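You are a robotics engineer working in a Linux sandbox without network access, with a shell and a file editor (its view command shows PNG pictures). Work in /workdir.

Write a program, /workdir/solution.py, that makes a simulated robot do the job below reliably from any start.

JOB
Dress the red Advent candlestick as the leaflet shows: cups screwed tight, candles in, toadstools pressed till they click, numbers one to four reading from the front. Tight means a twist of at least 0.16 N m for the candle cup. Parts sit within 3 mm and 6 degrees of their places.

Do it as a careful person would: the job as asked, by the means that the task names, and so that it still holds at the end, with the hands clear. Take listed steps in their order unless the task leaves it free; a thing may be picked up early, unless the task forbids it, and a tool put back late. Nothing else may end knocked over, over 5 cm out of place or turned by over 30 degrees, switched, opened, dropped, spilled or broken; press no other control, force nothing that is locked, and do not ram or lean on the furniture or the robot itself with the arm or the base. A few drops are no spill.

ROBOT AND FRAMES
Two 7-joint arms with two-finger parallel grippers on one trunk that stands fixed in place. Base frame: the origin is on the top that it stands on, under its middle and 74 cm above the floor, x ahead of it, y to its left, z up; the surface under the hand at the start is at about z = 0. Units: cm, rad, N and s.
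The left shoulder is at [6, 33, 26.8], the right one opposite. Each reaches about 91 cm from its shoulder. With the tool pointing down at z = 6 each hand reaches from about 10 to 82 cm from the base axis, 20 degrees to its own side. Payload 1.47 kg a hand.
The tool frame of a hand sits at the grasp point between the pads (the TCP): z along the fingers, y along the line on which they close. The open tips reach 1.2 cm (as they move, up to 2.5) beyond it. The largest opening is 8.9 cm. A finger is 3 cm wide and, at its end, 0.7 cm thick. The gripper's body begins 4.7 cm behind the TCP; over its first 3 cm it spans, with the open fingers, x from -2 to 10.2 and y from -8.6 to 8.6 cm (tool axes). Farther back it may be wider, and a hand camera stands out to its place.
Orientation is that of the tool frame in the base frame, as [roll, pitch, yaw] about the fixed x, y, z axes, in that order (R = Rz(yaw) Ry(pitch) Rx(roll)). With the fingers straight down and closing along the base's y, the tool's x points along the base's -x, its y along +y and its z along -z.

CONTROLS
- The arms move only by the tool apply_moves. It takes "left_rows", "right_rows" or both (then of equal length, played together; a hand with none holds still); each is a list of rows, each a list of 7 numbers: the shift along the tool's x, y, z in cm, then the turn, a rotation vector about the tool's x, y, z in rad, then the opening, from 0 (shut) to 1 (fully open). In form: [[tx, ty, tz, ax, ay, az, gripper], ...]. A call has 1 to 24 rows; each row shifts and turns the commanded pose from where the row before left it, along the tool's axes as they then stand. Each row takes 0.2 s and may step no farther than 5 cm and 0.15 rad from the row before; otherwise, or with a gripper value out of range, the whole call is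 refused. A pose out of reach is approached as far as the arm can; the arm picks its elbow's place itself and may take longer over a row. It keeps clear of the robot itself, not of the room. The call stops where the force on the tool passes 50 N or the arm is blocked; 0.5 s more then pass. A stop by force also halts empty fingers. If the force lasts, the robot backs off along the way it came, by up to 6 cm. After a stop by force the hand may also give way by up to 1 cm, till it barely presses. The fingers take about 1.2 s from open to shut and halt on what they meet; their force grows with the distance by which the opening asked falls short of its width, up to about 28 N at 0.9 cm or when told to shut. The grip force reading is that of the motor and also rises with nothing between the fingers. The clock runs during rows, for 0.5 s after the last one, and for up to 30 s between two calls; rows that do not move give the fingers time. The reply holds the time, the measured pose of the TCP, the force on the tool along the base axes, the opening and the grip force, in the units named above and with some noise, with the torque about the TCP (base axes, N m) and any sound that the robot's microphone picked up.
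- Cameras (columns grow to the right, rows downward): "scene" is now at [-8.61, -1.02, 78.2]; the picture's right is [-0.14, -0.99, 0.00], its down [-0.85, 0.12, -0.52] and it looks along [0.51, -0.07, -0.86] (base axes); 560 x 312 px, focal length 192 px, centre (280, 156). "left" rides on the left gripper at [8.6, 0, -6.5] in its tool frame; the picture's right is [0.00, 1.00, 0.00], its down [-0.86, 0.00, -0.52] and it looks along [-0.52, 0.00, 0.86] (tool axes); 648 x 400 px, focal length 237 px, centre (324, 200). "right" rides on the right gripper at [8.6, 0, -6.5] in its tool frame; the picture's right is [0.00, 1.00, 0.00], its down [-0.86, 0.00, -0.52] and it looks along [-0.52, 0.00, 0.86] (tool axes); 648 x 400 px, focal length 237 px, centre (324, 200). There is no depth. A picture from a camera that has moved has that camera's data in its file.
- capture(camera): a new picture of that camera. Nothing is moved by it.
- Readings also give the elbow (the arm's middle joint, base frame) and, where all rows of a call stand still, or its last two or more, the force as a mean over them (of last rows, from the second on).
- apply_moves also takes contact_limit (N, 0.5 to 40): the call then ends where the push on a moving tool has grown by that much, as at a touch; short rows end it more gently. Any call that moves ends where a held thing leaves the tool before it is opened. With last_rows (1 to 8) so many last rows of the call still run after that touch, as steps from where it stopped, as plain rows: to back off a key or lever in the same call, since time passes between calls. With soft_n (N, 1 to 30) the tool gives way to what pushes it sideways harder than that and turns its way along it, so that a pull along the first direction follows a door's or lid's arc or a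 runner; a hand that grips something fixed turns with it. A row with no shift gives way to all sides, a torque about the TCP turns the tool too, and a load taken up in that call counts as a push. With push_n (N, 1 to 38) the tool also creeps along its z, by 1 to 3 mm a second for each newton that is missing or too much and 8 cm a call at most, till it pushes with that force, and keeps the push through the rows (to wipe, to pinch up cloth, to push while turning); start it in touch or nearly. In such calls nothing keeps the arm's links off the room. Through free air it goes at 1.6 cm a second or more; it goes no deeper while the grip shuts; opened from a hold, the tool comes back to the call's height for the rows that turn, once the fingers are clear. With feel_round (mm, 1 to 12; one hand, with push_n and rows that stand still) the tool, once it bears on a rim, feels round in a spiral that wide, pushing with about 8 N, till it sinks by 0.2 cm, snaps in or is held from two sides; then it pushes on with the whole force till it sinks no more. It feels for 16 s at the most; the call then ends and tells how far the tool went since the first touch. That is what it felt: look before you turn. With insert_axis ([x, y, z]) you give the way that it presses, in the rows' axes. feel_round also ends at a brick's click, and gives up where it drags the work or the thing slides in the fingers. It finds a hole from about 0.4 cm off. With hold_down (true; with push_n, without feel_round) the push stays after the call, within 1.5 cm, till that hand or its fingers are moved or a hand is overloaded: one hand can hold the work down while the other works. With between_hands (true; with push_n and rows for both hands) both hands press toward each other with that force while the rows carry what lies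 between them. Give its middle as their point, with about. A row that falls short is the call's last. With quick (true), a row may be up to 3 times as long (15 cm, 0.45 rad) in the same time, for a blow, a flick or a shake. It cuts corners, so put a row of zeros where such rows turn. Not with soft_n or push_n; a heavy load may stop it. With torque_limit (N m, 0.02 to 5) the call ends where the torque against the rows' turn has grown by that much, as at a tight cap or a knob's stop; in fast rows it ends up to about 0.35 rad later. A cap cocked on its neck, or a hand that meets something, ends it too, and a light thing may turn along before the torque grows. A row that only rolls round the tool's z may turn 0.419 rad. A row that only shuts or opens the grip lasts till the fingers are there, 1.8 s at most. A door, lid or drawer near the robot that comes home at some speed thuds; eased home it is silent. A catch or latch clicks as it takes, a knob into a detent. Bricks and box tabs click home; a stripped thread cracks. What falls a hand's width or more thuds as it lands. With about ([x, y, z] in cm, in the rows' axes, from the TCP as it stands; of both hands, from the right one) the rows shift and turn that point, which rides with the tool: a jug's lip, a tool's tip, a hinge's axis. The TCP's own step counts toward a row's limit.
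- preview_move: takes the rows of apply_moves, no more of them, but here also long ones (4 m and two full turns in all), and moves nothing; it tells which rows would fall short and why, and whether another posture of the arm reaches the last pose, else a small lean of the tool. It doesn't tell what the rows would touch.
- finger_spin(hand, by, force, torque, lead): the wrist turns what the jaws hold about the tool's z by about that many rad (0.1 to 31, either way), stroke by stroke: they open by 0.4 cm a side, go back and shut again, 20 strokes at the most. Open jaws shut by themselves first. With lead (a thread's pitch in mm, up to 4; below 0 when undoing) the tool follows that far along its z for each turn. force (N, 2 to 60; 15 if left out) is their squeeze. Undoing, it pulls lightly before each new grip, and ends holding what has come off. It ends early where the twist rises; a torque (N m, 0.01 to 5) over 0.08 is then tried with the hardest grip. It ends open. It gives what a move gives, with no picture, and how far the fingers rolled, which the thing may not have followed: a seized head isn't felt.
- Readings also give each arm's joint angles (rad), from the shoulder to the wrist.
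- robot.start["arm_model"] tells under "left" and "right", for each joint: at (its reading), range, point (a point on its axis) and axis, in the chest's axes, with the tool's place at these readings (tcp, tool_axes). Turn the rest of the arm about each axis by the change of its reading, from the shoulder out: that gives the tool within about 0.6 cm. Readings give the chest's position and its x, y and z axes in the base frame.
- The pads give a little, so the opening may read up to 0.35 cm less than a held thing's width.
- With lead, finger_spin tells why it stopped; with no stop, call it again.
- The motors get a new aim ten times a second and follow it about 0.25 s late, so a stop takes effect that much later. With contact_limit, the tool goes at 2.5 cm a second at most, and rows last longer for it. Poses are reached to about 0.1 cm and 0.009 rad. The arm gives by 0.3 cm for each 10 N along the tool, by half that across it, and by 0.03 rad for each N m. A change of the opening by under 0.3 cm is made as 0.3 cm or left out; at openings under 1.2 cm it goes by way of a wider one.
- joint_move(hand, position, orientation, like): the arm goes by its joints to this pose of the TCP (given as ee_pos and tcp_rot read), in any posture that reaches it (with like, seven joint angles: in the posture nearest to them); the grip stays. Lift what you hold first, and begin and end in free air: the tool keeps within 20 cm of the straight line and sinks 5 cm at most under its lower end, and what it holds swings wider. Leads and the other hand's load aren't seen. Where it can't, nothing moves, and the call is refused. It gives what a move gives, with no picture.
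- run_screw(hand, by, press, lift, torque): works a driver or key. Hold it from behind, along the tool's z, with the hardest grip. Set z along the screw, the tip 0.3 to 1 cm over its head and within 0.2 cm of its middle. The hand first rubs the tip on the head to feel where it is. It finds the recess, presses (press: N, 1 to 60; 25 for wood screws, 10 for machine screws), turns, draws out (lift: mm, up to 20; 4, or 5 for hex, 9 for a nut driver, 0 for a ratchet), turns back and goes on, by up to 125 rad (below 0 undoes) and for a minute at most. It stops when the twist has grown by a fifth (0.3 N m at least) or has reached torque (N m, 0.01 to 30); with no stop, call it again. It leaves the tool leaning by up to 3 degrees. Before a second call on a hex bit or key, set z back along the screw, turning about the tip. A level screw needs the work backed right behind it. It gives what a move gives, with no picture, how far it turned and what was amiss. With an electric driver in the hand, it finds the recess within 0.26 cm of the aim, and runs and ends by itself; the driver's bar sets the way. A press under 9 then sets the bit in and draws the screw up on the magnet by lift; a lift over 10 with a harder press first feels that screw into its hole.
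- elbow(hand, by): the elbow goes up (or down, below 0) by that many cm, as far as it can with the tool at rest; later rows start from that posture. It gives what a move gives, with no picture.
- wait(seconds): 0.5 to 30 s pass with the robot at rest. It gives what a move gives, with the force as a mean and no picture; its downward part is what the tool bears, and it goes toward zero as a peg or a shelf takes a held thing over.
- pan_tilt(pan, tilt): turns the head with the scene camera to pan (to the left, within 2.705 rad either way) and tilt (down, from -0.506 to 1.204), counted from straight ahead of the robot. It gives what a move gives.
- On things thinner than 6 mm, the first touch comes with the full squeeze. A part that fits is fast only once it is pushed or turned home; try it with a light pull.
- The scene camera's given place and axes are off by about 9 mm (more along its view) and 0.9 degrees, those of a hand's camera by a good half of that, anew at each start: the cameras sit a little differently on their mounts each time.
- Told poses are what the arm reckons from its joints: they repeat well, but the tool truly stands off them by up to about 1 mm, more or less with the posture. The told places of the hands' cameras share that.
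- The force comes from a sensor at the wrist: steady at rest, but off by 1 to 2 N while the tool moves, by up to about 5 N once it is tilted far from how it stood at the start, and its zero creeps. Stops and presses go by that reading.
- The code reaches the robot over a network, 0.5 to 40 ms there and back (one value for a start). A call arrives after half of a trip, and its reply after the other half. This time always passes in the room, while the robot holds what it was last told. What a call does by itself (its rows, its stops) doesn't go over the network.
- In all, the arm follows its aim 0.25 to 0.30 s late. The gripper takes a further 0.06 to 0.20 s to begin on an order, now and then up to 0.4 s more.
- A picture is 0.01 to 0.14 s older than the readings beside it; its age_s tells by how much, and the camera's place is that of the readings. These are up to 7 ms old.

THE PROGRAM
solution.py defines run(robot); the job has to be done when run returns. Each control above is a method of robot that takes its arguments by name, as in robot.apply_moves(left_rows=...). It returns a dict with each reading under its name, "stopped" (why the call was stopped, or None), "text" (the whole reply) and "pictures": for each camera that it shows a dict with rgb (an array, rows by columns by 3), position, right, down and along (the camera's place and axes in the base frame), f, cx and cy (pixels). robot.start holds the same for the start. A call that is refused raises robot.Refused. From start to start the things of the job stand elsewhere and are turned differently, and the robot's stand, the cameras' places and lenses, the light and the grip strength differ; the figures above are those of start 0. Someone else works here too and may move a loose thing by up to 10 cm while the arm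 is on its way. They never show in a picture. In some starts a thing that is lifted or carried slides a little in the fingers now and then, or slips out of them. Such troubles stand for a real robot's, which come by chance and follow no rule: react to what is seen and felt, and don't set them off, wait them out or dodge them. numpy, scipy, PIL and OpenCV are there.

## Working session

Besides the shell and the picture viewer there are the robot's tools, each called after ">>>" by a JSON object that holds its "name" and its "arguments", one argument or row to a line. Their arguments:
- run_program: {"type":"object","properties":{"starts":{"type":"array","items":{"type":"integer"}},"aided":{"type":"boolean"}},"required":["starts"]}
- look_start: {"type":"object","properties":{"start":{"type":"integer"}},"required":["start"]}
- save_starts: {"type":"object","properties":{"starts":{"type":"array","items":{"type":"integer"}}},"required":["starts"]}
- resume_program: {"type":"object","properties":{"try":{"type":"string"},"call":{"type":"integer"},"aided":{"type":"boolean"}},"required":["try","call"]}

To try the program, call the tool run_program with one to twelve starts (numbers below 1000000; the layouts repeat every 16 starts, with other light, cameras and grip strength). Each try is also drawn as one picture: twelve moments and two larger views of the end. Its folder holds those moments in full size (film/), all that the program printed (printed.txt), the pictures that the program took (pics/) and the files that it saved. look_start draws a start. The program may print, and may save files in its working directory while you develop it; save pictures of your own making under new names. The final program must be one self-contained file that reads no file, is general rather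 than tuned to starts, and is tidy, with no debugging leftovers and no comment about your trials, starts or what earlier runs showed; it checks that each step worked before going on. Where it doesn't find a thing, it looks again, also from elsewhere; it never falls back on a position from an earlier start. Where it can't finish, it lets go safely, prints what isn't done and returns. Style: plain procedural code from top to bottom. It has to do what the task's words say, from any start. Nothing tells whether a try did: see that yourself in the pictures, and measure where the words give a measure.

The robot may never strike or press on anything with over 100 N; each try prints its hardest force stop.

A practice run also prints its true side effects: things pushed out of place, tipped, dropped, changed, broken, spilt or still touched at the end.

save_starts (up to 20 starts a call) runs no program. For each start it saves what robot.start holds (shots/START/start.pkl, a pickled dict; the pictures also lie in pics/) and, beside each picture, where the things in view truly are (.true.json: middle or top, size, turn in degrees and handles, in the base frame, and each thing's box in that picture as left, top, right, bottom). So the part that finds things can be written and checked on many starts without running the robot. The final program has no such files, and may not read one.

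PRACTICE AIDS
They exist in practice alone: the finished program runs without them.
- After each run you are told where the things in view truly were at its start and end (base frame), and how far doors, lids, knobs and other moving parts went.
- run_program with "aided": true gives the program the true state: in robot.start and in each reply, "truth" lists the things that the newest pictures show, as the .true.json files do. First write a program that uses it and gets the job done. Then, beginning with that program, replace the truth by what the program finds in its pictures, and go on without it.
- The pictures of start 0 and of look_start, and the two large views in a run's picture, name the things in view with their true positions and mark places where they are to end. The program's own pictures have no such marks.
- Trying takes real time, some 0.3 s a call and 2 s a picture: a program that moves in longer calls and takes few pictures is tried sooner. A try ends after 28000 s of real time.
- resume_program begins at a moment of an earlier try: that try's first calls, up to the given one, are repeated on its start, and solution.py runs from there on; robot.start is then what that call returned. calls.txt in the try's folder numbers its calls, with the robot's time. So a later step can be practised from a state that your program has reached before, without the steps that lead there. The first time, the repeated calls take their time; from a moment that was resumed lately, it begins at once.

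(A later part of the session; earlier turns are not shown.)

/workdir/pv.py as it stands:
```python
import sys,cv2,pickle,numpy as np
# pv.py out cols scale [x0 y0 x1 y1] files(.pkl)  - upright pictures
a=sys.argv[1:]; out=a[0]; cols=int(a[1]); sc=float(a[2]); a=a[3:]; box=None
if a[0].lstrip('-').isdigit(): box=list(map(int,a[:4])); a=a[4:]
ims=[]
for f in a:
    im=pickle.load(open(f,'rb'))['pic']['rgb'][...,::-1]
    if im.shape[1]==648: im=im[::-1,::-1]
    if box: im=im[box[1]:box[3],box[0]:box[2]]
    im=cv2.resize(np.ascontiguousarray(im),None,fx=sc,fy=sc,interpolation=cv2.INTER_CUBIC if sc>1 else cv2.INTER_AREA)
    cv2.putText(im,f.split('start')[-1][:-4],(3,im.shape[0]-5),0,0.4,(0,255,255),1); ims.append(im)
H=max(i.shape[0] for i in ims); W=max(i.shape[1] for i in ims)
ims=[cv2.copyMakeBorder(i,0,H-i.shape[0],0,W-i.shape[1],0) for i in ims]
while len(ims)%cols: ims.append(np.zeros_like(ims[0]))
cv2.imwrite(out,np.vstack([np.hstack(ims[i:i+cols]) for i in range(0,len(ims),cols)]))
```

>>> {"name": "run_program", "arguments": {
  "starts": [16,17,31,20],
  "aided": true
}}

```text
start 16: the program ran to its end; ended at 1138 s after 720 calls; force stops 1, the hardest at 77 N; side effects: none; picture: runs/011_start16/film.png
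truly, at the start (base frame, cm): candle trough middle [33.5, -8.0, 3.1], turned 135.0 degrees; advent candle middle [40.0, 18.5, 6.9], turned -90.0 degrees; advent candle middle [40.0, 27.0, 6.9], turned -90.0 degrees; advent candle middle [47.5, 18.5, 6.9], turned -90.0 degrees; advent candle middle [47.5, 27.0, 6.9], turned -90.0 degrees; number one sign middle [32.0, -41.0, 4.2], turned -90.0 degrees; number two sign middle [24.5, -32.5, 4.2], turned -90.0 degrees; number three sign middle [24.5, -41.0, 4.2], turned -90.0 degrees; number four sign middle [32.0, -32.5, 4.2], turned -90.0 degrees; candle cup middle [22.6, 19.2, 2.8], turned -105.0 degrees; candle cup middle [24.5, 27.0, 2.8], turned -90.0 degrees; candle cup middle [31.7, 20.3, 2.8], turned -16.0 degrees; candle cup middle [32.0, 27.0, 2.8], turned -90.0 degrees; wooden toadstool middle [40.5, -29.5, 3.6], turned -90.0 degrees; wooden toadstool middle [40.5, -36.5, 3.6], turned -90.0 degrees; wooden toadstool middle [37.0, -45.9, 2.4], turned -142.0 degrees
truly, at the end (base frame, cm): candle trough middle [33.5, -7.9, 3.1], turned 134.0 degrees; advent candle middle [40.0, 18.5, 6.9], turned -90.0 degrees; advent candle middle [40.0, 27.0, 6.9], turned -90.0 degrees; advent candle middle [47.5, 18.5, 6.9], turned -90.0 degrees; advent candle middle [47.5, 27.0, 6.9], turned -90.0 degrees; number one sign middle [32.0, -41.0, 4.2], turned -90.0 degrees; number two sign middle [24.5, -32.5, 4.2], turned -90.0 degrees; number three sign middle [24.5, -41.0, 4.2], turned -90.0 degrees; number four sign middle [32.0, -32.5, 4.2], turned -90.0 degrees; candle cup middle [35.0, -12.3, 6.0], turned -135.0 degrees; candle cup middle [23.3, -0.2, 6.0], turned -135.0 degrees; candle cup middle [40.9,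 -18.3, 6.0], turned -31.0 degrees; candle cup middle [29.2, -6.3, 6.0], turned 164.0 degrees; wooden toadstool middle [40.3, -13.1, 5.4], turned -135.0 degrees; wooden toadstool middle [34.4, -7.0, 5.4], turned 44.0 degrees; wooden toadstool middle [9.6, 18.5, 1.2], turned -161.0 degrees
Stopped: the toadstool does not go home
Not done: toadstool, number one, number two, number three, number four, candle, candle, candle, candle

start 17: the program ran to its end; ended at 944 s after 465 calls; force stops 0; side effects: none; picture: runs/011_start17/film.png
truly, at the start (base frame, cm): candle trough middle [33.6, 8.9, 3.1], turned 123.0 degrees; advent candle middle [39.6, 29.9, 6.9], turned -90.0 degrees; advent candle middle [39.5, 38.4, 6.9], turned -90.0 degrees; advent candle middle [47.1, 29.9, 6.9], turned -90.0 degrees; advent candle middle [47.0, 38.4, 6.9], turned -90.0 degrees; number one sign middle [32.0, -29.7, 4.2], turned -90.0 degrees; number two sign middle [24.4, -21.2, 4.2], turned -90.0 degrees; number three sign middle [24.5, -29.7, 4.2], turned -90.0 degrees; number four sign middle [31.9, -21.2, 4.2], turned -90.0 degrees; candle cup middle [24.1, 29.8, 2.8], turned -90.0 degrees; candle cup middle [24.6, 36.5, 2.8], turned -117.0 degrees; candle cup middle [31.6, 29.8, 2.8], turned -90.0 degrees; candle cup middle [31.5, 38.3, 2.8], turned -90.0 degrees; wooden toadstool middle [40.4, -18.1, 3.6], turned -90.0 degrees; wooden toadstool middle [41.1, -23.3, 2.4], turned 148.0 degrees; wooden toadstool middle [40.5, -32.1, 3.6], turned -90.0 degrees
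truly, at the end (base frame, cm): candle trough middle [33.5, 9.0, 3.1], turned 123.0 degrees; advent candle middle [39.6, 29.9, 6.9], turned -90.0 degrees; advent candle middle [39.5, 38.4, 6.9], turned -90.0 degrees; advent candle middle [47.1, 29.9, 6.9], turned -90.0 degrees; advent candle middle [47.0, 38.4, 6.9], turned -90.0 degrees; number one sign middle [32.0, -29.7, 4.2], turned -90.0 degrees; number two sign middle [24.4, -21.2, 4.2], turned -90.0 degrees; number three sign middle [24.5, -29.7, 4.2], turned -90.0 degrees; number four sign middle [31.9, -21.3, 4.2], turned -90.0 degrees; candle cup middle [34.2, 4.4, 6.0], turned -116.0 degrees; candle cup middle [29.5, 11.4, 6.0], turned -174.0 degrees; candle cup middle [38.8, -2.6, 6.0], turned -101.0 degrees; candle cup middle [24.9, 18.4, 6.0], turned -161.0 degrees; wooden toadstool middle [39.2, 2.6, 5.4], turned -42.0 degrees; wooden toadstool middle [41.9, -21.6, 2.4], turned 66.0 degrees; wooden toadstool middle [34.5, 9.6, 5.4], turned 34.0 degrees
Stopped: the toadstool does not go home
Not done: toadstool, number one, number two, number three, number four, candle, candle, candle, candle

start 31: the program ran to its end; ended at 1225 s after 668 calls; force stops 0; side effects: none; picture: runs/011_start31/film.png
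truly, at the start (base frame, cm): candle trough middle [15.3, 1.8, 2.6], turned 105.0 degrees; advent candle middle [39.2, 28.7, 6.9], turned -89.0 degrees; advent candle middle [39.0, 37.2, 6.9], turned -89.0 degrees; advent candle middle [46.7, 28.8, 6.9], turned -89.0 degrees; advent candle middle [46.5, 37.3, 6.9], turned -89.0 degrees; number one sign middle [32.5, -31.0, 4.2], turned -89.0 degrees; number two sign middle [24.8, -22.6, 4.2], turned -89.0 degrees; number three sign middle [25.0, -31.1, 4.2], turned -89.0 degrees; number four sign middle [32.3, -22.5, 4.2], turned -89.0 degrees; candle cup middle [23.7, 28.4, 2.8], turned -89.0 degrees; candle cup middle [31.2, 28.5, 2.8], turned -89.0 degrees; candle cup middle [31.0, 37.0, 2.8], turned -89.0 degrees; wooden toadstool middle [40.7, -19.3, 3.6], turned -89.0 degrees; wooden toadstool middle [40.9, -26.3, 3.6], turned -89.0 degrees; wooden toadstool middle [41.0, -33.3, 3.6], turned -89.0 degrees; black craft board middle [36.8, 3.1, 1.6], turned -89.0 degrees
truly, at the end (base frame, cm): candle trough middle [22.0, 1.9, 2.7], turned 104.0 degrees; advent candle middle [42.2, 29.7, 6.9], turned -87.0 degrees; advent candle middle [41.7, 38.1, 6.9], turned -87.0 degrees; advent candle middle [49.7, 30.1, 6.9], turned -87.0 degrees; advent candle middle [49.2, 38.6, 6.9], turned -87.0 degrees; number one sign middle [37.8, -30.2, 4.2], turned -87.0 degrees; number two sign middle [29.8, -22.2, 4.2], turned -87.0 degrees; number three sign middle [30.3, -30.7, 4.2], turned -87.0 degrees; number four sign middle [37.3, -21.7, 4.2], turned -87.0 degrees; candle cup middle [22.8, -10.9, 5.7], turned -147.0 degrees; candle cup middle [16.8, 13.6, 5.3], turned -104.0 degrees; candle cup middle [20.8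, -2.7, 5.6], turned -129.0 degrees; candle cup middle [18.8, 5.5, 5.4], turned 83.0 degrees; wooden toadstool middle [21.9, -6.0, 4.9], turned 91.0 degrees; wooden toadstool middle [25.0, -6.0, 5.3], turned 2.0 degrees; wooden toadstool middle [22.9, 2.1, 5.2], turned 17.0 degrees
Stopped: the toadstool does not go home
Not done: toadstool, number one, number two, number three, number four, candle, candle, candle, candle

start 20: the program ran to its end; ended at 1365 s after 751 calls; force stops 0; side effects: none; picture: runs/011_start20/film.png
truly, at the start (base frame, cm): candle trough middle [28.9, -0.3, 2.9], turned -176.0 degrees; advent candle middle [38.7, 27.2, 6.9], turned -90.0 degrees; advent candle middle [38.7, 35.7, 6.9], turned -90.0 degrees; advent candle middle [46.2, 27.2, 6.9], turned -90.0 degrees; advent candle middle [46.2, 35.7, 6.9], turned -90.0 degrees; number one sign middle [30.6, -32.3, 4.2], turned -90.0 degrees; number two sign middle [23.2, -23.7, 4.2], turned -90.0 degrees; number three sign middle [23.1, -32.2, 4.2], turned -90.0 degrees; number four sign middle [30.7, -23.8, 4.2], turned -90.0 degrees; candle cup middle [24.7, 28.9, 2.8], turned 6.0 degrees; candle cup middle [23.2, 35.8, 2.8], turned -90.0 degrees; candle cup middle [30.7, 27.2, 2.8], turned -90.0 degrees; candle cup middle [30.7, 35.7, 2.8], turned -90.0 degrees; wooden toadstool middle [36.3, -20.2, 2.4], turned -99.0 degrees; wooden toadstool middle [39.1, -27.8, 3.6], turned -90.0 degrees; wooden toadstool middle [39.1, -34.8, 3.6], turned -90.0 degrees
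truly, at the end (base frame, cm): candle trough middle [32.8, -0.1, 3.0], turned 178.0 degrees; advent candle middle [38.7, 27.2, 6.9], turned -90.0 degrees; advent candle middle [38.7, 35.7, 6.9], turned -90.0 degrees; advent candle middle [46.2, 27.2, 6.9], turned -90.0 degrees; advent candle middle [46.2, 35.7, 6.9], turned -90.0 degrees; number one sign middle [30.6, -32.2, 4.2], turned -90.0 degrees; number two sign middle [23.2, -23.7, 4.2], turned -90.0 degrees; number three sign middle [23.1, -32.2, 4.2], turned -90.0 degrees; number four sign middle [30.7, -23.8, 4.2], turned -90.0 degrees; candle cup middle [20.1, -1.8, 5.8], turned -71.0 degrees; candle cup middle [28.5, -2.0, 5.9], turned -180.0 degrees; candle cup middle [45.3, -2.5, 6.0], turned -105.0 degrees; candle cup middle [36.9, -2.2, 6.0], turned -177.0 degrees; wooden toadstool middle [34.5, -20.1, 2.4], turned 174.0 degrees; wooden toadstool middle [41.2, 0.8, 5.4], turned -107.0 degrees; wooden toadstool middle [32.8, 1.1, 5.3], turned -91.0 degrees
Stopped: the toadstool does not go home
Not done: toadstool, number one, number two, number three, number four, candle, candle, candle, candle
```

```bash
cd /workdir; sed -n '1,44p' runs/011_start16/log.txt | cut -c1-235
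```

```text
[7 #2]        joint_ l {} [27.   49.98 30.96] F [ 0.   0.5 -0.4] op 8.88 q7 -0.246 
[7 #2]    swing_elbow_out -> None
[14 #4]        joint_ r {} [ 26.98 -49.96  30.99] F [ 0.1 -0.3  0.1] op 8.88 q7 -0.244 
[14 #4]    swing_elbow_out -> None
[36 #23]    find_trough -> left [33.49 -8.03  4.11] [135.     0.01   0.1 ] support 3.2 [-0.32 -0.09  0.37]
[74 #56]    find_trough -> right [33.46 -8.01  4.13] [134.87   0.07   0.14] support 3.2 [-0.2   0.1  -0.54]
[91 #72]    find_parts -> missing [] two0.33 ree0.35 our0.43 one0.49 dle0.83 cup0.83 cup0.81 cup0.76 cup0.76 dle0.74 dle0.71 dle0.68 ool0.63 ool0.58 oolL0.60
[91 #72] fit_part ===== cup (-12.6, 2.0)
[120 #77]      fitted pick shot 18 cup m=0.75 [31.69 20.28  0.99] tilt=0.4 T:candle cup d=[ 0.    0.03 -0.06] tilt=0 yaw=-16.0 moved [0.03 0.01 0.03]
[120 #77]      fitted pick shot 18 cup m=0.76 [31.67 20.27  0.97] tilt=0.4 T:candle cup d=[ 0.02  0.03 -0.04] tilt=0 yaw=-16.0 moved [0.01 0.01 0.01]
[132 #86]    pick -> True left op 3.08 angles [135.  -0.  -0.] [-0.    0.    4.37]
[138 #90]    track_trough -> True shot 19 m=0.76 [ 40.99 -18.37   4.12] 134.9
[138 #90]    track_load -> [-0.   -0.    4.37] cup m=0.66 [ 40.89 -18.43   7.71] tilt=0.5 T:candle cup d=[-0.01  0.04 -0.08] tilt=0 yaw=-30.0
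[142 #92]        apply_ l {'contact_limit': 3} [ 40.99 -18.37   8.88] F [ 0.9  0.  -2.6] op 3.08 q7 -0.288 stopped in row 11 (left hand): CONTACT
[142 #92]    lower -> 0.39 off [-0.02 -0.  ] F [0.9, 0.0, -2.6] [120.  -0.  -0.]
[142 #92]    insert -> True
[146 #96]    track_trough -> True shot 20 m=0.83 [ 40.99 -18.39   4.12] 135.0
[146 #96]      fitted sits shot 20 cup m=0.64 [ 41.02 -18.44   4.58] tilt=0.1 T:candle cup d=[-0.02  0.14 -0.15] tilt=0 yaw=-30.0 moved [ 0.02 -0.05  0.08]
[146 #96]    sits -> True
[159 #106]        apply_ l {'push_n': 8} [ 40.99 -18.4    8.84] F [-3.4  3.6  8.5] op 3.0 q7 0.92 
[233 #107]        finger l {'by': 31, 'force': 20, 'torque': 0.26, 'lead': 1.0} [ 41.02 -18.41   8.49] F [ 0.   0.1 -0.3] op 4.56 q7 -0.756 fingers rolled: 18.745 / strokes: 8 / stopped: the twist at the wrist rose to the torque asked 
[236 #109]    screw_tight -> True
[236 #109] fit_part ===== cup (-4.2, 2.0)
[240 #113]      fitted pick shot 21 cup m=0.04 [22.34 19.45  0.97] tilt=0.2 T:candle cup d=[ 2.17  7.55 -0.04] tilt=0 yaw=-90.0 moved [-0.22  0.31 -0.  ]
[240 #113]    pick -> False left op 6.08 angles [135.  -0.  -0.] None
[257 #129]    find_parts -> missing [] two0.33 ree0.35 our0.43 one0.49 dle0.83 cup0.81 cup0.76 dle0.74 dle0.71 dle0.68 ool0.63 ool0.58 oolL0.60 cup0.80
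[263 #133]      fitted pick shot 26 cup m=0.75 [30.49 14.4   1.03] tilt=0.5 T:candle cup d=[-0.01  0.01 -0.1 ] tilt=0 yaw=-102.0 moved [0.02 0.02 0.09]
[263 #133]      fitted pick shot 26 cup m=0.79 [30.47 14.39  0.98] tilt=0.4 T:candle cup d=[ 0.02  0.02 -0.05] tilt=0 yaw=-102.0 moved [-0.    0.01  0.03]
[273 #140]    pick -> True left op 3.0 angles [150.  -0.  -0.] [-0.    0.    4.33]
[277 #144]    track_trough -> True shot 27 m=0.72 [ 35.08 -12.41   4.13] 135.1
[277 #144]    track_load -> [-0.01  0.    4.55] cup m=0.74 [ 35.   -12.51   7.62] tilt=0.2 T:candle cup d=[ 0.    0.01 -0.09] tilt=1 yaw=-135.0
[281 #146]        apply_ l {'contact_limit': 3} [ 35.02 -12.39   9.05] F [ 0.3 -0.5 -2.7] op 3.0 q7 0.211 stopped in row 11 (left hand): CONTACT
[281 #146]    lower -> 0.36 off [0.03 0.04] F [0.3, -0.5, -2.7] [120.  -0.   0.]
[281 #146]    insert -> True
[286 #150]    track_trough -> True shot 28 m=0.79 [ 35.02 -12.44   4.13] 134.9
[286 #150]      fitted sits shot 28 cup m=0.63 [ 35.05 -12.46   4.53] tilt=0.2 T:candle cup d=[-0.05  0.07 -0.1 ] tilt=0 yaw=-135.0 moved [ 0.03 -0.03  0.02]
[286 #150]    sits -> True
[299 #160]        apply_ l {'push_n': 8} [ 35.03 -12.45   8.84] F [-3.   5.4  9.4] op 3.08 q7 1.438 
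[372 #161]        finger l {'by': 31, 'force': 20, 'torque': 0.26, 'lead': 1.0} [ 34.97 -12.39   8.53] F [ 0.   0.3 -0.2] op 4.76 q7 -0.833 fingers rolled: 18.919 / strokes: 8 / stopped: the twist at the wrist rose to the torque asked 
[376 #163]    screw_tight -> True
[376 #163] fit_part ===== cup (4.2, 2.0)
[382 #167]      fitted pick shot 29 cup m=0.76 [32.04 26.97  0.99] tilt=0.2 T:candle cup d=[-0.04  0.03 -0.06] tilt=0 yaw=-90.0 moved [0.08 0.   0.04]
[382 #167]      fitted pick shot 29 cup m=0.76 [31.98 26.96  0.95] tilt=0.1 T:candle cup d=[ 0.03  0.05 -0.02] tilt=0 yaw=-90.0 moved [ 0.01 -0.01 -0.01]
[393 #174]    pick -> True left op 3.08 angles [-150.   -0.    0.] [0.  0.  4.3]
```

```bash
cd /workdir && awk '/===== toadstool/{n++} n>=2' runs/011_start16/log.txt | grep -v preview | cut -c1-215 | head -90
```

```text
[684 #282] fit_part ===== toadstool (0.0, -1.2)
[688 #286]      fitted pick shot 39 toadstool m=0.81 [ 40.51 -36.55   1.2 ] tilt=0.1 T: toadstool d=[-0.02  0.05 -0.12] tilt=0 yaw=-90.0 moved [ 0.11 -0.02 -0.07]
[688 #286]      fitted pick shot 39 toadstool m=0.63 [ 40.45 -36.56   1.21] tilt=0.1 T: toadstool d=[ 0.05  0.06 -0.13] tilt=0 yaw=-90.0 moved [ 0.05 -0.02 -0.06]
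[700 #294]    pick -> True right op 2.96 angles [-180.   -0.    0.] [-0.02  0.    4.3 ]
[707 #299]    track_trough -> True shot 40 m=0.58 [34.45 -7.04  4.12] 134.2
[707 #299]    track_load -> [-0.02 -0.02  4.47] toadstool m=0.55 [34.34 -7.01  6.59] tilt=0.4 T: toadstool d=[-0.05  0.01  0.09] tilt=1 yaw=44.0
[712 #301]        apply_ r {'contact_limit': 7} [34.43 -7.04  7.85] F [ 0.3 -1.3  0.8] op 2.96 q7 -0.801 stopped in row 12 (right hand): CONTACT
[712 #301]    lower -> -0.75 off [-0.02  0.02] F [0.3, -1.3, 0.8] [-46.   0.   0.]
[712 #301]    insert -> True
[716 #305]    track_trough -> True shot 41 m=0.61 [34.4  -7.03  4.12] 134.2
[716 #305]      fitted sits shot 41 toadstool m=0.65 [34.34 -6.98  3.62] tilt=0.2 T: toadstool d=[ 0.06 -0.02 -0.24] tilt=0 yaw=44.0 moved [-0.06  0.06  0.05]
[716 #305]    sits -> True
[727 #311]        apply_ r {'contact_limit': 3} [34.42 -6.95 10.9 ] F [ 0.6 -1.   1.8] op 0.0 q7 0.525 stopped in row 23 (right hand): CONTACT
[728 #312]        apply_ r {'push_n': 5} [34.45 -7.05 10.9 ] F [ 0.4 -0.5  4. ] op 0.0 q7 0.524 
[730 #313]        apply_ r {'push_n': 8} [34.42 -6.94 10.88] F [ 0.7 -1.4  7.9] op 0.0 q7 0.527 
[731 #314]        apply_ r {'push_n': 11} [34.42 -7.06 10.76] F [ 0.3 -1.1  9.6] op 0.0 q7 0.527 
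[733 #315]        apply_ r {'push_n': 14} [34.44 -6.91 10.56] F [ 0.3 -1.6 11.6] op 0.0 q7 0.527 
[734 #316]        apply_ r {'push_n': 17} [34.45 -7.02 10.36] F [-1.7 -3.4 17.9] op 0.0 q7 0.527 heard: snap
[736 #317]    press_home -> True
[736 #317] fit_part ===== toadstool (8.4, -1.2)
[741 #321]      fitted pick shot 42 toadstool m=0.78 [ 35.5  -43.9    2.41] tilt=88.1 T: toadstool d=[-0.02  0.02 -0.09] tilt=92 yaw=-142.0 moved [0.09 0.   0.13]
[741 #321]      fitted pick shot 42 toadstool m=0.63 [ 35.47 -43.89   2.31] tilt=87.1 T: toadstool d=[ 0.   -0.01 -0.03] tilt=92 yaw=-142.0 moved [0.06 0.02 0.02]
[755 #331]    pick -> True right op 2.88 angles [-52. -55.  -0.] [1.6 0.  4.9]
[762 #336]    track_trough -> True shot 43 m=0.57 [28.52 -0.98  4.13] 134.3
[762 #336]    track_load -> [1.88 0.03 5.19] toadstool m=0.80 [28.65 -1.01  6.39] tilt=3.2 T: toadstool d=[ 0.05  0.   -0.01] tilt=5 yaw=120.0
[766 #338]        apply_ r {'contact_limit': 7} [29.6   0.06  9.39] F [ 0.6 -0.7  2.7] op 2.88 q7 -0.194 stopped in row 10 (right hand): CONTACT
[766 #338]    lower -> -0.06 off [ 0.03 -0.03] F [0.6, -0.7, 2.7] [-136.   35.   -1.]
[772 #343]    track_trough -> True shot 44 m=0.50 [22.65  5.02  4.13] 134.1
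[772 #343]    track_load -> [ 1.89 -0.    5.28] toadstool m=0.76 [28.56 -1.12  7.68] tilt=0.5 T: toadstool d=[-0.07  0.1  -0.  ] tilt=2 yaw=-136.0
[776 #345]        apply_ r {'contact_limit': 1.5} [21.93  6.45  9.42] F [-0.1 -0.5  1.8] op 2.88 q7 -0.862 stopped in row 8 (right hand): CONTACT
[776 #345]    lower -> -0.11 off [0.07 0.01] F [-0.1, -0.5, 1.8] [-31.  35.  -0.]
[782 #350]        apply_ r {'contact_limit': 7} [21.35  5.88  9.42] F [-0.1 -0.6  2. ] op 2.88 q7 -0.84 stopped in row 8 (right hand): CONTACT
[782 #350]    lower -> -0.00 off [ 0.06 -0.03] F [-0.1, -0.6, 2.0] [-31.  35.  -0.]
[796 #351]        apply_ r {'push_n': 9, 'feel_round': 4} [20.8   5.97  7.86] F [-0.1 -1.   2.2] op 2.88 q7 -0.789 the right tool went since the first touch: [-0.54, 0.08, -1.55] / stopped in row 3 (right hand): it 
[796 #351]    insert -> True
[800 #355]    track_trough -> True shot 45 m=0.43 [22.51  5.18  4.13] 134.0
[800 #355]      fitted sits shot 45 toadstool m=-0.17 [22.59  5.16  3.57] tilt=0.2 T:candle cup d=[ 0.7  -5.36 -0.09] tilt=0 yaw=-135.0 moved [ 0.08 -0.03 -0.01]
[800 #355]    sits -> False
[824 #372]    find_parts -> missing [] two0.33 ree0.35 our0.43 one0.49 dle0.83 dle0.74 dle0.71 dle0.68 oolL0.57
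[835 #381]        joint_ l {} [26.98 50.06 31.05] F [0.3 0.3 0.1] op 8.84 q7 -0.244 
[835 #381]    swing_elbow_out -> None
[835 #388]    pick -> False left op 8.84 angles [153.   0.  -0.] None
[837 #395]        joint_ l {} [27.   50.01 31.03] F [ 0.3  0.4 -0.1] op 8.84 q7 -0.244 
[837 #395]    swing_elbow_out -> None
[839 #407]        joint_ l {} [27.   50.   31.02] F [ 0.4  0.4 -0.1] op 8.84 q7 -0.244 
[839 #407]    swing_elbow_out -> None
[847 #426]    find_parts -> missing [] two0.33 ree0.35 our0.43 one0.49 dle0.83 dle0.74 dle0.71 dle0.68 oolL0.59
[852 #434]        apply_ l {} [13.13 20.42 19.98] F [ 0.   0.7 -0.4] op 8.84 q7 0.635 left hand out of reach, approached as far as the arm can: row 1 (row 1: the arm would meet the robot's body; short by 1.8 cm and 
[854 #435]        joint_ l {} [26.99 50.08 31.03] F [0.3 0.3 0.2] op 8.84 q7 -0.25 
[854 #435]    swing_elbow_out -> None
[854 #442]    pick -> False left op 8.84 angles [153.  -0.   0.] None
[856 #449]        joint_ l {} [26.99 49.98 31.03] F [ 0.1  0.5 -0.1] op 8.84 q7 -0.246 
[856 #449]    swing_elbow_out -> None
[858 #461]        joint_ l {} [26.99 49.98 31.02] F [ 0.1  0.4 -0.1] op 8.84 q7 -0.246 
[858 #461]    swing_elbow_out -> None
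[860 #473]        joint_ l {} [26.99 49.98 31.03] F [ 0.   0.5 -0.1] op 8.84 q7 -0.246 
[860 #473]    swing_elbow_out -> None
[862 #485]        joint_ l {} [26.99 49.98 31.02] F [0.  0.4 0. ] op 8.84 q7 -0.246 
[862 #485]    swing_elbow_out -> None
[862 #490]    find_parts -> missing ['toadstool'] two0.33 ree0.35 our0.43 one0.49 dle0.83 dle0.74 dle0.71 dle0.68
[864 #497]        joint_ l {} [26.99 49.98 31.03] F [ 0.   0.5 -0.1] op 8.84 q7 -0.246 
[864 #497]    swing_elbow_out -> None
[866 #509]        joint_ l {} [26.99 49.98 31.02] F [ 0.   0.4 -0.1] op 8.84 q7 -0.246 
[866 #509]    swing_elbow_out -> None
[868 #521]        joint_ l {} [26.99 49.98 31.03] F [ 0.1  0.5 -0.1] op 8.84 q7 -0.246 
[868 #521]    swing_elbow_out -> None
[870 #533]        joint_ l {} [26.99 49.98 31.03] F [ 0.   0.5 -0.1] op 8.84 q7 -0.246 
[870 #533]    swing_elbow_out -> None
[870 #538]    find_parts -> missing ['toadstool'] two0.33 ree0.35 our0.43 one0.49 dle0.83 dle0.74 dle0.71 dle0.68
[888 #554]    find_parts -> missing ['toadstool'] two0.33 ree0.35 our0.43 one0.49 dle0.83 dle0.74 dle0.71 dle0.68
[915 #571]    find_parts -> missing [] two0.33 ree0.35 our0.43 one0.49 dle0.83 dle0.74 dle0.71 dle0.68 oolL0.32
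[927 #575]      fitted pick shot 60 toadstool m=0.23 [61.35 12.41  1.55] tilt=90.6 T:ent candle d=[-11.33   5.94   5.38] tilt=0 yaw=-90.0 moved [ 0.29 -0.06  0.27]
[927 #575]    pick -> False left op 5.96 angles [178. -55.  -0.] None
[936 #580]    find_parts -> missing [] two0.33 ree0.35 our0.43 one0.49 dle0.83 dle0.74 dle0.71 dle0.68 oolL0.53
[944 #583]        apply_ l {} [78.38  5.98 24.35] F [-1.7  3.1  0.1] op 5.96 q7 1.126 stops so far: 1, the hardest at 77 N / stopped in row 7 (left hand): the force on the tool passed its limit at 77 N (the readings
[944 #583]    pick -> False left op 5.96 angles [164. -54.   3.] None
[944 #583]    find_parts -> missing ['toadstool'] two0.33 ree0.35 our0.43 one0.49 dle0.83 dle0.74 dle0.71 dle0.68
[944 #583]    find_parts -> missing ['toadstool'] two0.33 ree0.35 our0.43 one0.49 dle0.83 dle0.74 dle0.71 dle0.68
[950 #584]        apply_ l {} [26.77 49.83 30.08] F [ 0.   0.3 -0.1] op 5.96 q7 -0.166 stops so far: 1, the hardest at 77 N
[954 #586]        apply_ r {} [ 37.61 -10.7   23.3 ] F [ 0.3 -1.1  1.3] op 8.88 q7 2.281 stops so far: 1, the hardest at 77 N
[958 #590]        apply_ r {} [39.86 -8.02 23.38] F [ 0.2 -1.7  1.1] op 8.88 q7 1.096 stops so far: 1, the hardest at 77 N
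[962 #594]        apply_ r {} [37.62 -5.29 23.29] F [ 0.3 -1.2  1.2] op 8.88 q7 -0.056 stops so far: 1, the hardest at 77 N
[966 #598]        apply_ r {} [34.41 -6.75 23.37] F [ 0.  -1.6  0.9] op 8.88 q7 -1.236 stops so far: 1, the hardest at 77 N
[967 #600]    find_parts -> missing ['toadstool'] two0.33 ree0.35 our0.43 one0.49 dle0.83 dle0.74 dle0.71 dle0.68
[978 #601]        apply_ r {} [ 26.85 -49.95  31.05] F [ 0.  -1.3  1. ] op 8.88 q7 -0.154 stops so far: 1, the hardest at 77 N
[981 #603]        apply_ l {} [35.03 18.99 20.12] F [ 0.8  0.7 -0.3] op 8.88 q7 -1.114 stops so far: 1, the hardest at 77 N
[986 #607]        apply_ l {} [38.45 18.62 20.12] F [0.1 0.5 0.4] op 8.84 q7 0.087 stops so far: 1, the hardest at 77 N
[990 #611]        apply_ l {} [39.7  21.83 20.18] F [ 0.   0.8 -0.3] op 8.84 q7 1.276 stops so far: 1, the hardest at 77 N
[994 #615]        apply_ l {} [36.8  23.84 20.2 ] F [ 0.3  0.3 -0.8] op 8.84 q7 2.402 stops so far: 1, the hardest at 77 N
[995 #617]    find_parts -> missing ['toadstool'] two0.33 ree0.35 our0.43 one0.49 dle0.83 dle0.74 dle0.71 dle0.68
```

```bash
cd /workdir && grep -v "preview\|swing_el\|joint_\|fitted\|sits ->\|insert ->" runs/011_start31/log.txt | cut -c1-190 | awk 'NR<=30 || /=====|screw_tight|press_home|finger/' | head -56; echo; awk '/===== toadstool/{n++} n>=3' runs/011_start31/log.txt | grep -v "preview\|swing_el\|joint_" | cut -c1-190 | head -24
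```

```text
[41 #24]    find_trough -> left [15.2   1.75  3.84] [104.41  -1.2   -2.75] support -10.1 [-0.19  0.23 -0.54]
[80 #57]    find_trough -> right [15.22  1.77  3.81] [104.37  -1.11  -2.86] support -10.1 [-0.46 -0.35 -0.42]
[98 #73]    find_parts -> missing [] ree0.40 two0.44 our0.46 one0.55 cup0.84 cup0.83 cup0.77 dle0.74 dle0.74 ool0.72 dle0.72 ool0.71 cup0.71 dle0.68 ool0.68
[98 #73]    best_pull -> ((4.2, 2.0), array([11.,  0.,  0.])) support -10.1
[127 #79]        apply_ l {'contact_limit': 25} [16.3   5.18  6.44] F [-13.   -3.    3.5] op 0.51 q7 0.197 
[134 #85]    best_pull -> ((4.2, 2.0), array([7.5, 0. , 0. ])) support -6.4
[144 #90]        apply_ l {'contact_limit': 25} [19.83  5.41  6.4 ] F [-12.3   0.2   3.2] op 0.55 q7 0.082 
[149 #96]    best_pull -> ((4.2, 2.0), array([4.5, 0. , 0. ])) support -3.0
[157 #101]        apply_ l {'contact_limit': 25} [19.78  5.33  6.42] F [-1.9  1.   1.7] op 0.55 q7 0.063 stopped in row 5 (left hand): CONTACT
[163 #107]    best_pull -> ((4.2, 2.0), array([4.5, 0. , 0. ])) support -3.0
[171 #112]        apply_ l {'contact_limit': 25} [19.75  5.32  6.52] F [-2.2 -1.2  0.1] op 0.55 q7 0.056 stopped in row 5 (left hand): CONTACT
[176 #118]    best_pull -> ((4.2, 2.0), array([4.5, 0. , 0. ])) support -3.0
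[184 #123]        apply_ l {'contact_limit': 25} [19.77  5.29  6.58] F [-2.  -0.2 -0.2] op 0.55 q7 0.047 stopped in row 5 (left hand): CONTACT
[189 #129]    best_pull -> ((4.2, 2.0), array([4.5, 0. , 0. ])) support -3.0
[197 #134]        apply_ l {'contact_limit': 25} [19.76  5.27  6.51] F [-2.8  0.8  1.9] op 0.55 q7 0.037 stopped in row 5 (left hand): CONTACT
[202 #140]    best_pull -> ((4.2, 2.0), array([4.5, 0. , 0. ])) support -3.0
[211 #145]        apply_ l {'contact_limit': 25} [19.82  5.11  6.5 ] F [-0.5 -2.1  0.2] op 0.55 q7 0.031 stopped in row 5 (left hand): CONTACT
[242 #171]    find_trough -> left [22.76  1.72  4.03] [106.51  -1.17  -4.63] support -6.0 [-0.2   0.25 -0.6 ]
[280 #204]    find_trough -> right [22.8   1.76  4.03] [106.33  -1.18  -4.66] support -5.9 [-0.47 -0.31 -0.51]
[299 #220]    find_parts -> missing [] ree0.39 our0.39 two0.40 one0.51 cup0.83 cup0.81 cup0.80 dle0.78 dle0.74 cup0.73 ool0.72 dle0.71 ool0.71 dle0.70 ool0.68
[299 #220] fit_part ===== cup (-12.6, 2.0)
[327 #233]    pick -> True left op 3.04 angles [165.  -0.   0.] [-0.06  0.    4.33]
[332 #237]    track_trough -> True shot 43 m=0.76 [ 24.4  -10.96   4.13] 106.5
[332 #237]    track_load -> [-0.06  0.01  4.32] cup m=0.73 [ 24.45 -10.94   7.79] tilt=4.6 T:candle cup d=[ 0.1   0.05 -0.15] tilt=5 yaw=-145.0
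[336 #239]        apply_ l {'contact_limit': 3} [ 24.01 -10.98   8.79] F [ 0.5 -0.6 -1.7] op 3.0 q7 -0.045 stopped in row 12 (left hand): CONTACT
[336 #239]    lower -> 0.36 off [0.04 0.  ] F [0.5, -0.6, -1.7] [107.  -1.  -5.]
[340 #243]    track_trough -> True shot 44 m=0.83 [ 24.39 -10.98   4.12] 106.5
[350 #250]        apply_ l {'push_n': 8} [ 24.02 -10.95   8.75] F [-2.1  5.3  9. ] op 3.08 q7 1.086 
[426 #251]        finger l {'by': 31, 'force': 20, 'torque': 0.26, 'lead': 1.0} [ 23.31 -10.78   8.87] F [ 0.1 -0.1  0.5] op 4.67 q7 -0.96 fingers rolled: 18.832 / strokes: 8 / stopped: the 
[430 #253]    screw_tight -> True
[430 #253] fit_part ===== cup (-4.2, 2.0)
[546 #285]        finger l {'by': 31, 'force': 20, 'torque': 0.26, 'lead': 1.0} [21.   -2.69  8.76] F [-0.5  0.   0.6] op 4.67 q7 -0.843 fingers rolled: 18.658 / strokes: 8 / stopped: the tw
[549 #287]    screw_tight -> True
[549 #287] fit_part ===== cup (4.2, 2.0)
[679 #325]        finger l {'by': 31, 'force': 20, 'torque': 0.26, 'lead': 1.0} [18.74  5.42  8.67] F [-0.1 -0.2  0.7] op 4.67 q7 -0.922 fingers rolled: 18.204 / strokes: 8 / stopped: the tw
[683 #327]    screw_tight -> True
[683 #327] fit_part ===== cup (12.6, 2.0)
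[803 #361]        finger l {'by': 31, 'force': 20, 'torque': 0.26, 'lead': 1.0} [16.69 13.57  8.43] F [-0.4 -0.4  0.2] op 4.6 q7 -0.941 fingers rolled: 18.448 / strokes: 8 / stopped: the twi
[806 #363]    screw_tight -> True
[806 #363] fit_part ===== toadstool (-8.4, -1.2)
[885 #418]    press_home -> True
[885 #418] fit_part ===== toadstool (0.0, -1.2)
[936 #455]    press_home -> True
[936 #455] fit_part ===== toadstool (8.4, -1.2)

[936 #455] fit_part ===== toadstool (8.4, -1.2)
[954 #471]    find_parts -> missing [] ree0.39 our0.39 two0.40 one0.51 dle0.78 dle0.74 dle0.71 dle0.70 oolL0.52
[968 #476]      fitted pick shot 67 toadstool m=0.60 [24.19 -5.5   4.39] tilt=78.1 T: toadstool d=[ 0.12  0.02 -0.01] tilt=78 yaw=91.0 moved [-0.    0.09  0.04]
[968 #476]      fitted pick shot 67 toadstool m=0.52 [24.19 -5.55  4.48] tilt=76.9 T: toadstool d=[ 0.11  0.07 -0.15] tilt=78 yaw=91.0 moved [-0.01  0.04  0.12]
[974 #482]        apply_ r {'contact_limit': 4} [19.37 -6.58  9.92] F [1.  0.1 0.7] op 5.0 q7 2.562 stopped in row 4 (right hand): CONTACT
[977 #484]    pick -> False right op 5.0 angles [-168.  -55.   -0.] None
[993 #500]    find_parts -> missing [] ree0.39 our0.39 two0.40 one0.51 dle0.78 dle0.74 dle0.71 dle0.70 oolL0.49
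[1007 #506]      fitted pick shot 72 toadstool m=0.60 [24.24 -5.57  4.37] tilt=77.7 T: toadstool d=[ 0.08  0.06 -0.  ] tilt=78 yaw=91.0 moved [ 0.01 -0.05 -0.01]
[1007 #506]      fitted pick shot 72 toadstool m=0.51 [24.22 -5.56  4.4 ] tilt=77.0 T: toadstool d=[ 0.08  0.07 -0.07] tilt=78 yaw=91.0 moved [-0.01 -0.04  0.02]
[1014 #512]        apply_ r {'contact_limit': 4} [19.67 -6.47 10.04] F [0.6 1.1 1. ] op 5.0 q7 2.382 stopped in row 4 (right hand): CONTACT
[1017 #514]    pick -> False right op 5.0 angles [-168.  -45.   -0.] None
[1033 #530]    find_parts -> missing [] ree0.39 our0.39 two0.40 one0.51 dle0.78 dle0.74 dle0.71 dle0.70 oolL0.50
[1046 #536]      fitted pick shot 77 toadstool m=0.59 [24.18 -5.53  4.34] tilt=77.0 T: toadstool d=[ 0.12  0.03 -0.01] tilt=78 yaw=91.0 moved [-0.02  0.01 -0.05]
[1046 #536]      fitted pick shot 77 toadstool m=0.51 [24.22 -5.56  4.44] tilt=77.5 T: toadstool d=[ 0.09  0.05 -0.09] tilt=78 yaw=91.0 moved [ 0.01 -0.02  0.06]
[1050 #539]        apply_ r {'contact_limit': 4} [19.56 -6.52 10.  ] F [ 0.  -0.8  1.4] op 5.0 q7 2.428 stopped in row 4 (right hand): CONTACT
[1052 #541]    pick -> False right op 5.0 angles [-168.  -45.   -0.] None
[1069 #557]    find_parts -> missing [] ree0.39 our0.39 two0.40 one0.51 dle0.78 dle0.74 dle0.71 dle0.70 oolL0.50
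[1080 #562]      fitted pick shot 82 toadstool m=0.60 [24.2  -5.51  4.38] tilt=77.6 T: toadstool d=[ 0.1   0.03 -0.02] tilt=78 yaw=91.0 moved [-0.03 -0.02 -0.02]
[1080 #562]      fitted pick shot 82 toadstool m=0.51 [24.24 -5.51  4.46] tilt=78.4 T: toadstool d=[ 0.08  0.04 -0.06] tilt=78 yaw=91.0 moved [ 0.   -0.02  0.06]
[1084 #565]        apply_ r {'contact_limit': 4} [19.65 -6.49 10.04] F [0.6 0.3 0.6] op 5.0 q7 2.421 stopped in row 4 (right hand): CONTACT
[1087 #567]    pick -> False right op 5.0 angles [-168.  -45.   -0.] None
[1103 #583]    find_parts -> missing [] ree0.39 our0.39 two0.40 one0.51 dle0.78 dle0.74 dle0.71 dle0.70 oolL0.47
[1117 #589]      fitted pick shot 87 toadstool m=0.62 [24.21 -5.51  4.34] tilt=77.7 T: toadstool d=[0.1  0.02 0.03] tilt=78 yaw=91.0 moved [0.02 0.05 0.05]
[1117 #589]      fitted pick shot 87 toadstool m=0.49 [24.22 -5.52  4.38] tilt=77.2 T: toadstool d=[ 0.08  0.05 -0.04] tilt=78 yaw=91.0 moved [0.02 0.03 0.1 ]
```

```bash
cd /workdir && for s in 17 20; do echo == $s; awk '/===== toadstool/{n++} n>=3' runs/011_start$s/log.txt | grep -v "preview\|swing_el\|joint_" | cut -c1-200 | head -14; done
```

```text
== 17
[705 #291] fit_part ===== toadstool (8.4, -1.2)
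[710 #295]      fitted pick shot 36 toadstool m=0.22 [ 43.04 -24.58   2.54] tilt=93.5 T: toadstool d=[0.92 1.53 0.01] tilt=92 yaw=66.0 moved [-0.27  0.05  0.09]
[710 #295]    pick -> False right op 5.97 angles [149. -45.  -0.] None
[726 #311]    find_parts -> missing [] ree0.35 our0.36 two0.41 one0.50 dle0.81 dle0.75 dle0.73 dle0.70 oolL0.53
[736 #315]      fitted pick shot 41 toadstool m=0.79 [ 44.21 -22.55   2.35] tilt=89.5 T: toadstool d=[-0.01 -0.08  0.03] tilt=92 yaw=66.0 moved [ 0.05  0.06 -0.02]
[736 #315]      fitted pick shot 41 toadstool m=0.58 [ 44.17 -22.58   2.39] tilt=88.1 T: toadstool d=[ 0.02 -0.07 -0.08] tilt=92 yaw=66.0 moved [0.01 0.03 0.03]
[741 #318]        apply_ r {'contact_limit': 4} [ 39.69 -20.51   4.79] F [-1.   0.6  1.2] op 4.96 q7 2.244 stopped in row 11 (right hand): CONTACT
[744 #320]    pick -> False right op 4.96 angles [155. -55.   0.] None
[760 #336]    find_parts -> missing [] ree0.35 our0.36 two0.41 one0.50 dle0.81 dle0.75 dle0.73 dle0.70 oolL0.56
[770 #340]      fitted pick shot 46 toadstool m=0.77 [ 44.23 -22.59   2.3 ] tilt=89.9 T: toadstool d=[-0.03 -0.05  0.1 ] tilt=92 yaw=66.0 moved [ 0.03  0.   -0.06]
[770 #340]      fitted pick shot 46 toadstool m=0.60 [ 44.21 -22.58   2.36] tilt=89.2 T: toadstool d=[-0.01 -0.06  0.01] tilt=92 yaw=66.0 moved [0.01 0.01 0.  ]
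[777 #345]        apply_ r {'contact_limit': 4} [ 39.75 -20.45   4.82] F [-1.9  0.7  0.2] op 4.96 q7 2.225 stopped in row 11 (right hand): CONTACT
[780 #347]    pick -> False right op 4.96 angles [155. -55.  -0.] None
[796 #363]    find_parts -> missing [] ree0.35 our0.36 two0.41 one0.50 dle0.81 dle0.75 dle0.73 dle0.70 oolL0.56
== 20
[1124 #568] fit_part ===== toadstool (8.4, -1.2)
[1128 #572]      fitted pick shot 91 toadstool m=0.82 [ 34.66 -17.77   2.37] tilt=89.5 T: toadstool d=[0.12 0.17 0.01] tilt=92 yaw=174.0 moved [-0.26 -0.27  0.16]
[1128 #572]      fitted pick shot 91 toadstool m=0.50 [ 34.7  -17.43   2.69] tilt=91.4 T: toadstool d=[ 0.07 -0.17 -0.22] tilt=92 yaw=174.0 moved [-0.22  0.07  0.48]
[1130 #574]        apply_ r {} [ 34.12 -22.34   7.56] F [-1.   0.3  6.8] op 4.96 q7 -1.045 
[1131 #575]        apply_ r {} [ 34.18 -22.33   7.53] F [-2.3 -0.5 10.8] op 5.0 q7 -1.044 
[1132 #576]        apply_ r {'contact_limit': 4} [ 34.16 -22.34   7.54] F [-2.1  0.5  0.4] op 4.96 q7 -1.045 stopped in row 2 (right hand): CONTACT
[1135 #578]    pick -> False right op 4.96 angles [-96. -55.   0.] None
[1151 #594]    find_parts -> missing [] ree0.39 our0.36 two0.35 one0.48 dle0.75 dle0.72 dle0.71 dle0.63 oolL0.59
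[1164 #599]      fitted pick shot 96 toadstool m=0.71 [ 34.7  -17.76   2.36] tilt=88.4 T: toadstool d=[ 0.09  0.16 -0.03] tilt=92 yaw=174.0 moved [ 0.08 -0.08 -0.08]
[1164 #599]      fitted pick shot 96 toadstool m=0.58 [ 34.7  -17.7    2.75] tilt=91.0 T: toadstool d=[ 0.08  0.1  -0.3 ] tilt=92 yaw=174.0 moved [ 0.08 -0.02  0.31]
[1167 #602]        apply_ r {'contact_limit': 4} [ 34.15 -22.45   7.3 ] F [-1.8  0.8 -0.3] op 4.96 q7 -0.942 stopped in row 3 (right hand): CONTACT
[1170 #604]    pick -> False right op 4.96 angles [-96. -45.  -0.] None
[1186 #620]    find_parts -> missing [] ree0.39 our0.36 two0.35 one0.48 dle0.75 dle0.72 dle0.71 dle0.63 oolL0.57
[1198 #625]      fitted pick shot 101 toadstool m=0.70 [ 34.71 -17.74   2.55] tilt=90.2 T: toadstool d=[ 0.08  0.15 -0.15] tilt=92 yaw=174.0 moved [ 0.03 -0.09 -0.18]
```

```bash
cd /workdir && ls runs/011_start31/*.pkl | sed -n '17,28p' | xargs -n1 basename | tr '\n' ' '; python pv.py v/a.png 3 0.66 runs/011_start31/01[89]*.pkl runs/011_start31/020*.pkl runs/011_start31/067*.pkl runs/011_start17/041*.pkl runs/011_start20/096*.pkl
```

```text
017_survey_right.pkl 018_pull_trough_onto_board_left.pkl 019_pull_trough_onto_board_left.pkl 020_pull_trough_onto_board_left.pkl 021_pull_trough_onto_board_left.pkl 022_pull_trough_onto_board_left.pkl 023_pull_trough_onto_board_left.pkl 024_pull_trough_onto_board_left.pkl 025_look_from_above_scene.pkl 026_find_trough_left.pkl 027_find_trough_left.pkl 028_find_trough_left.pkl 
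```

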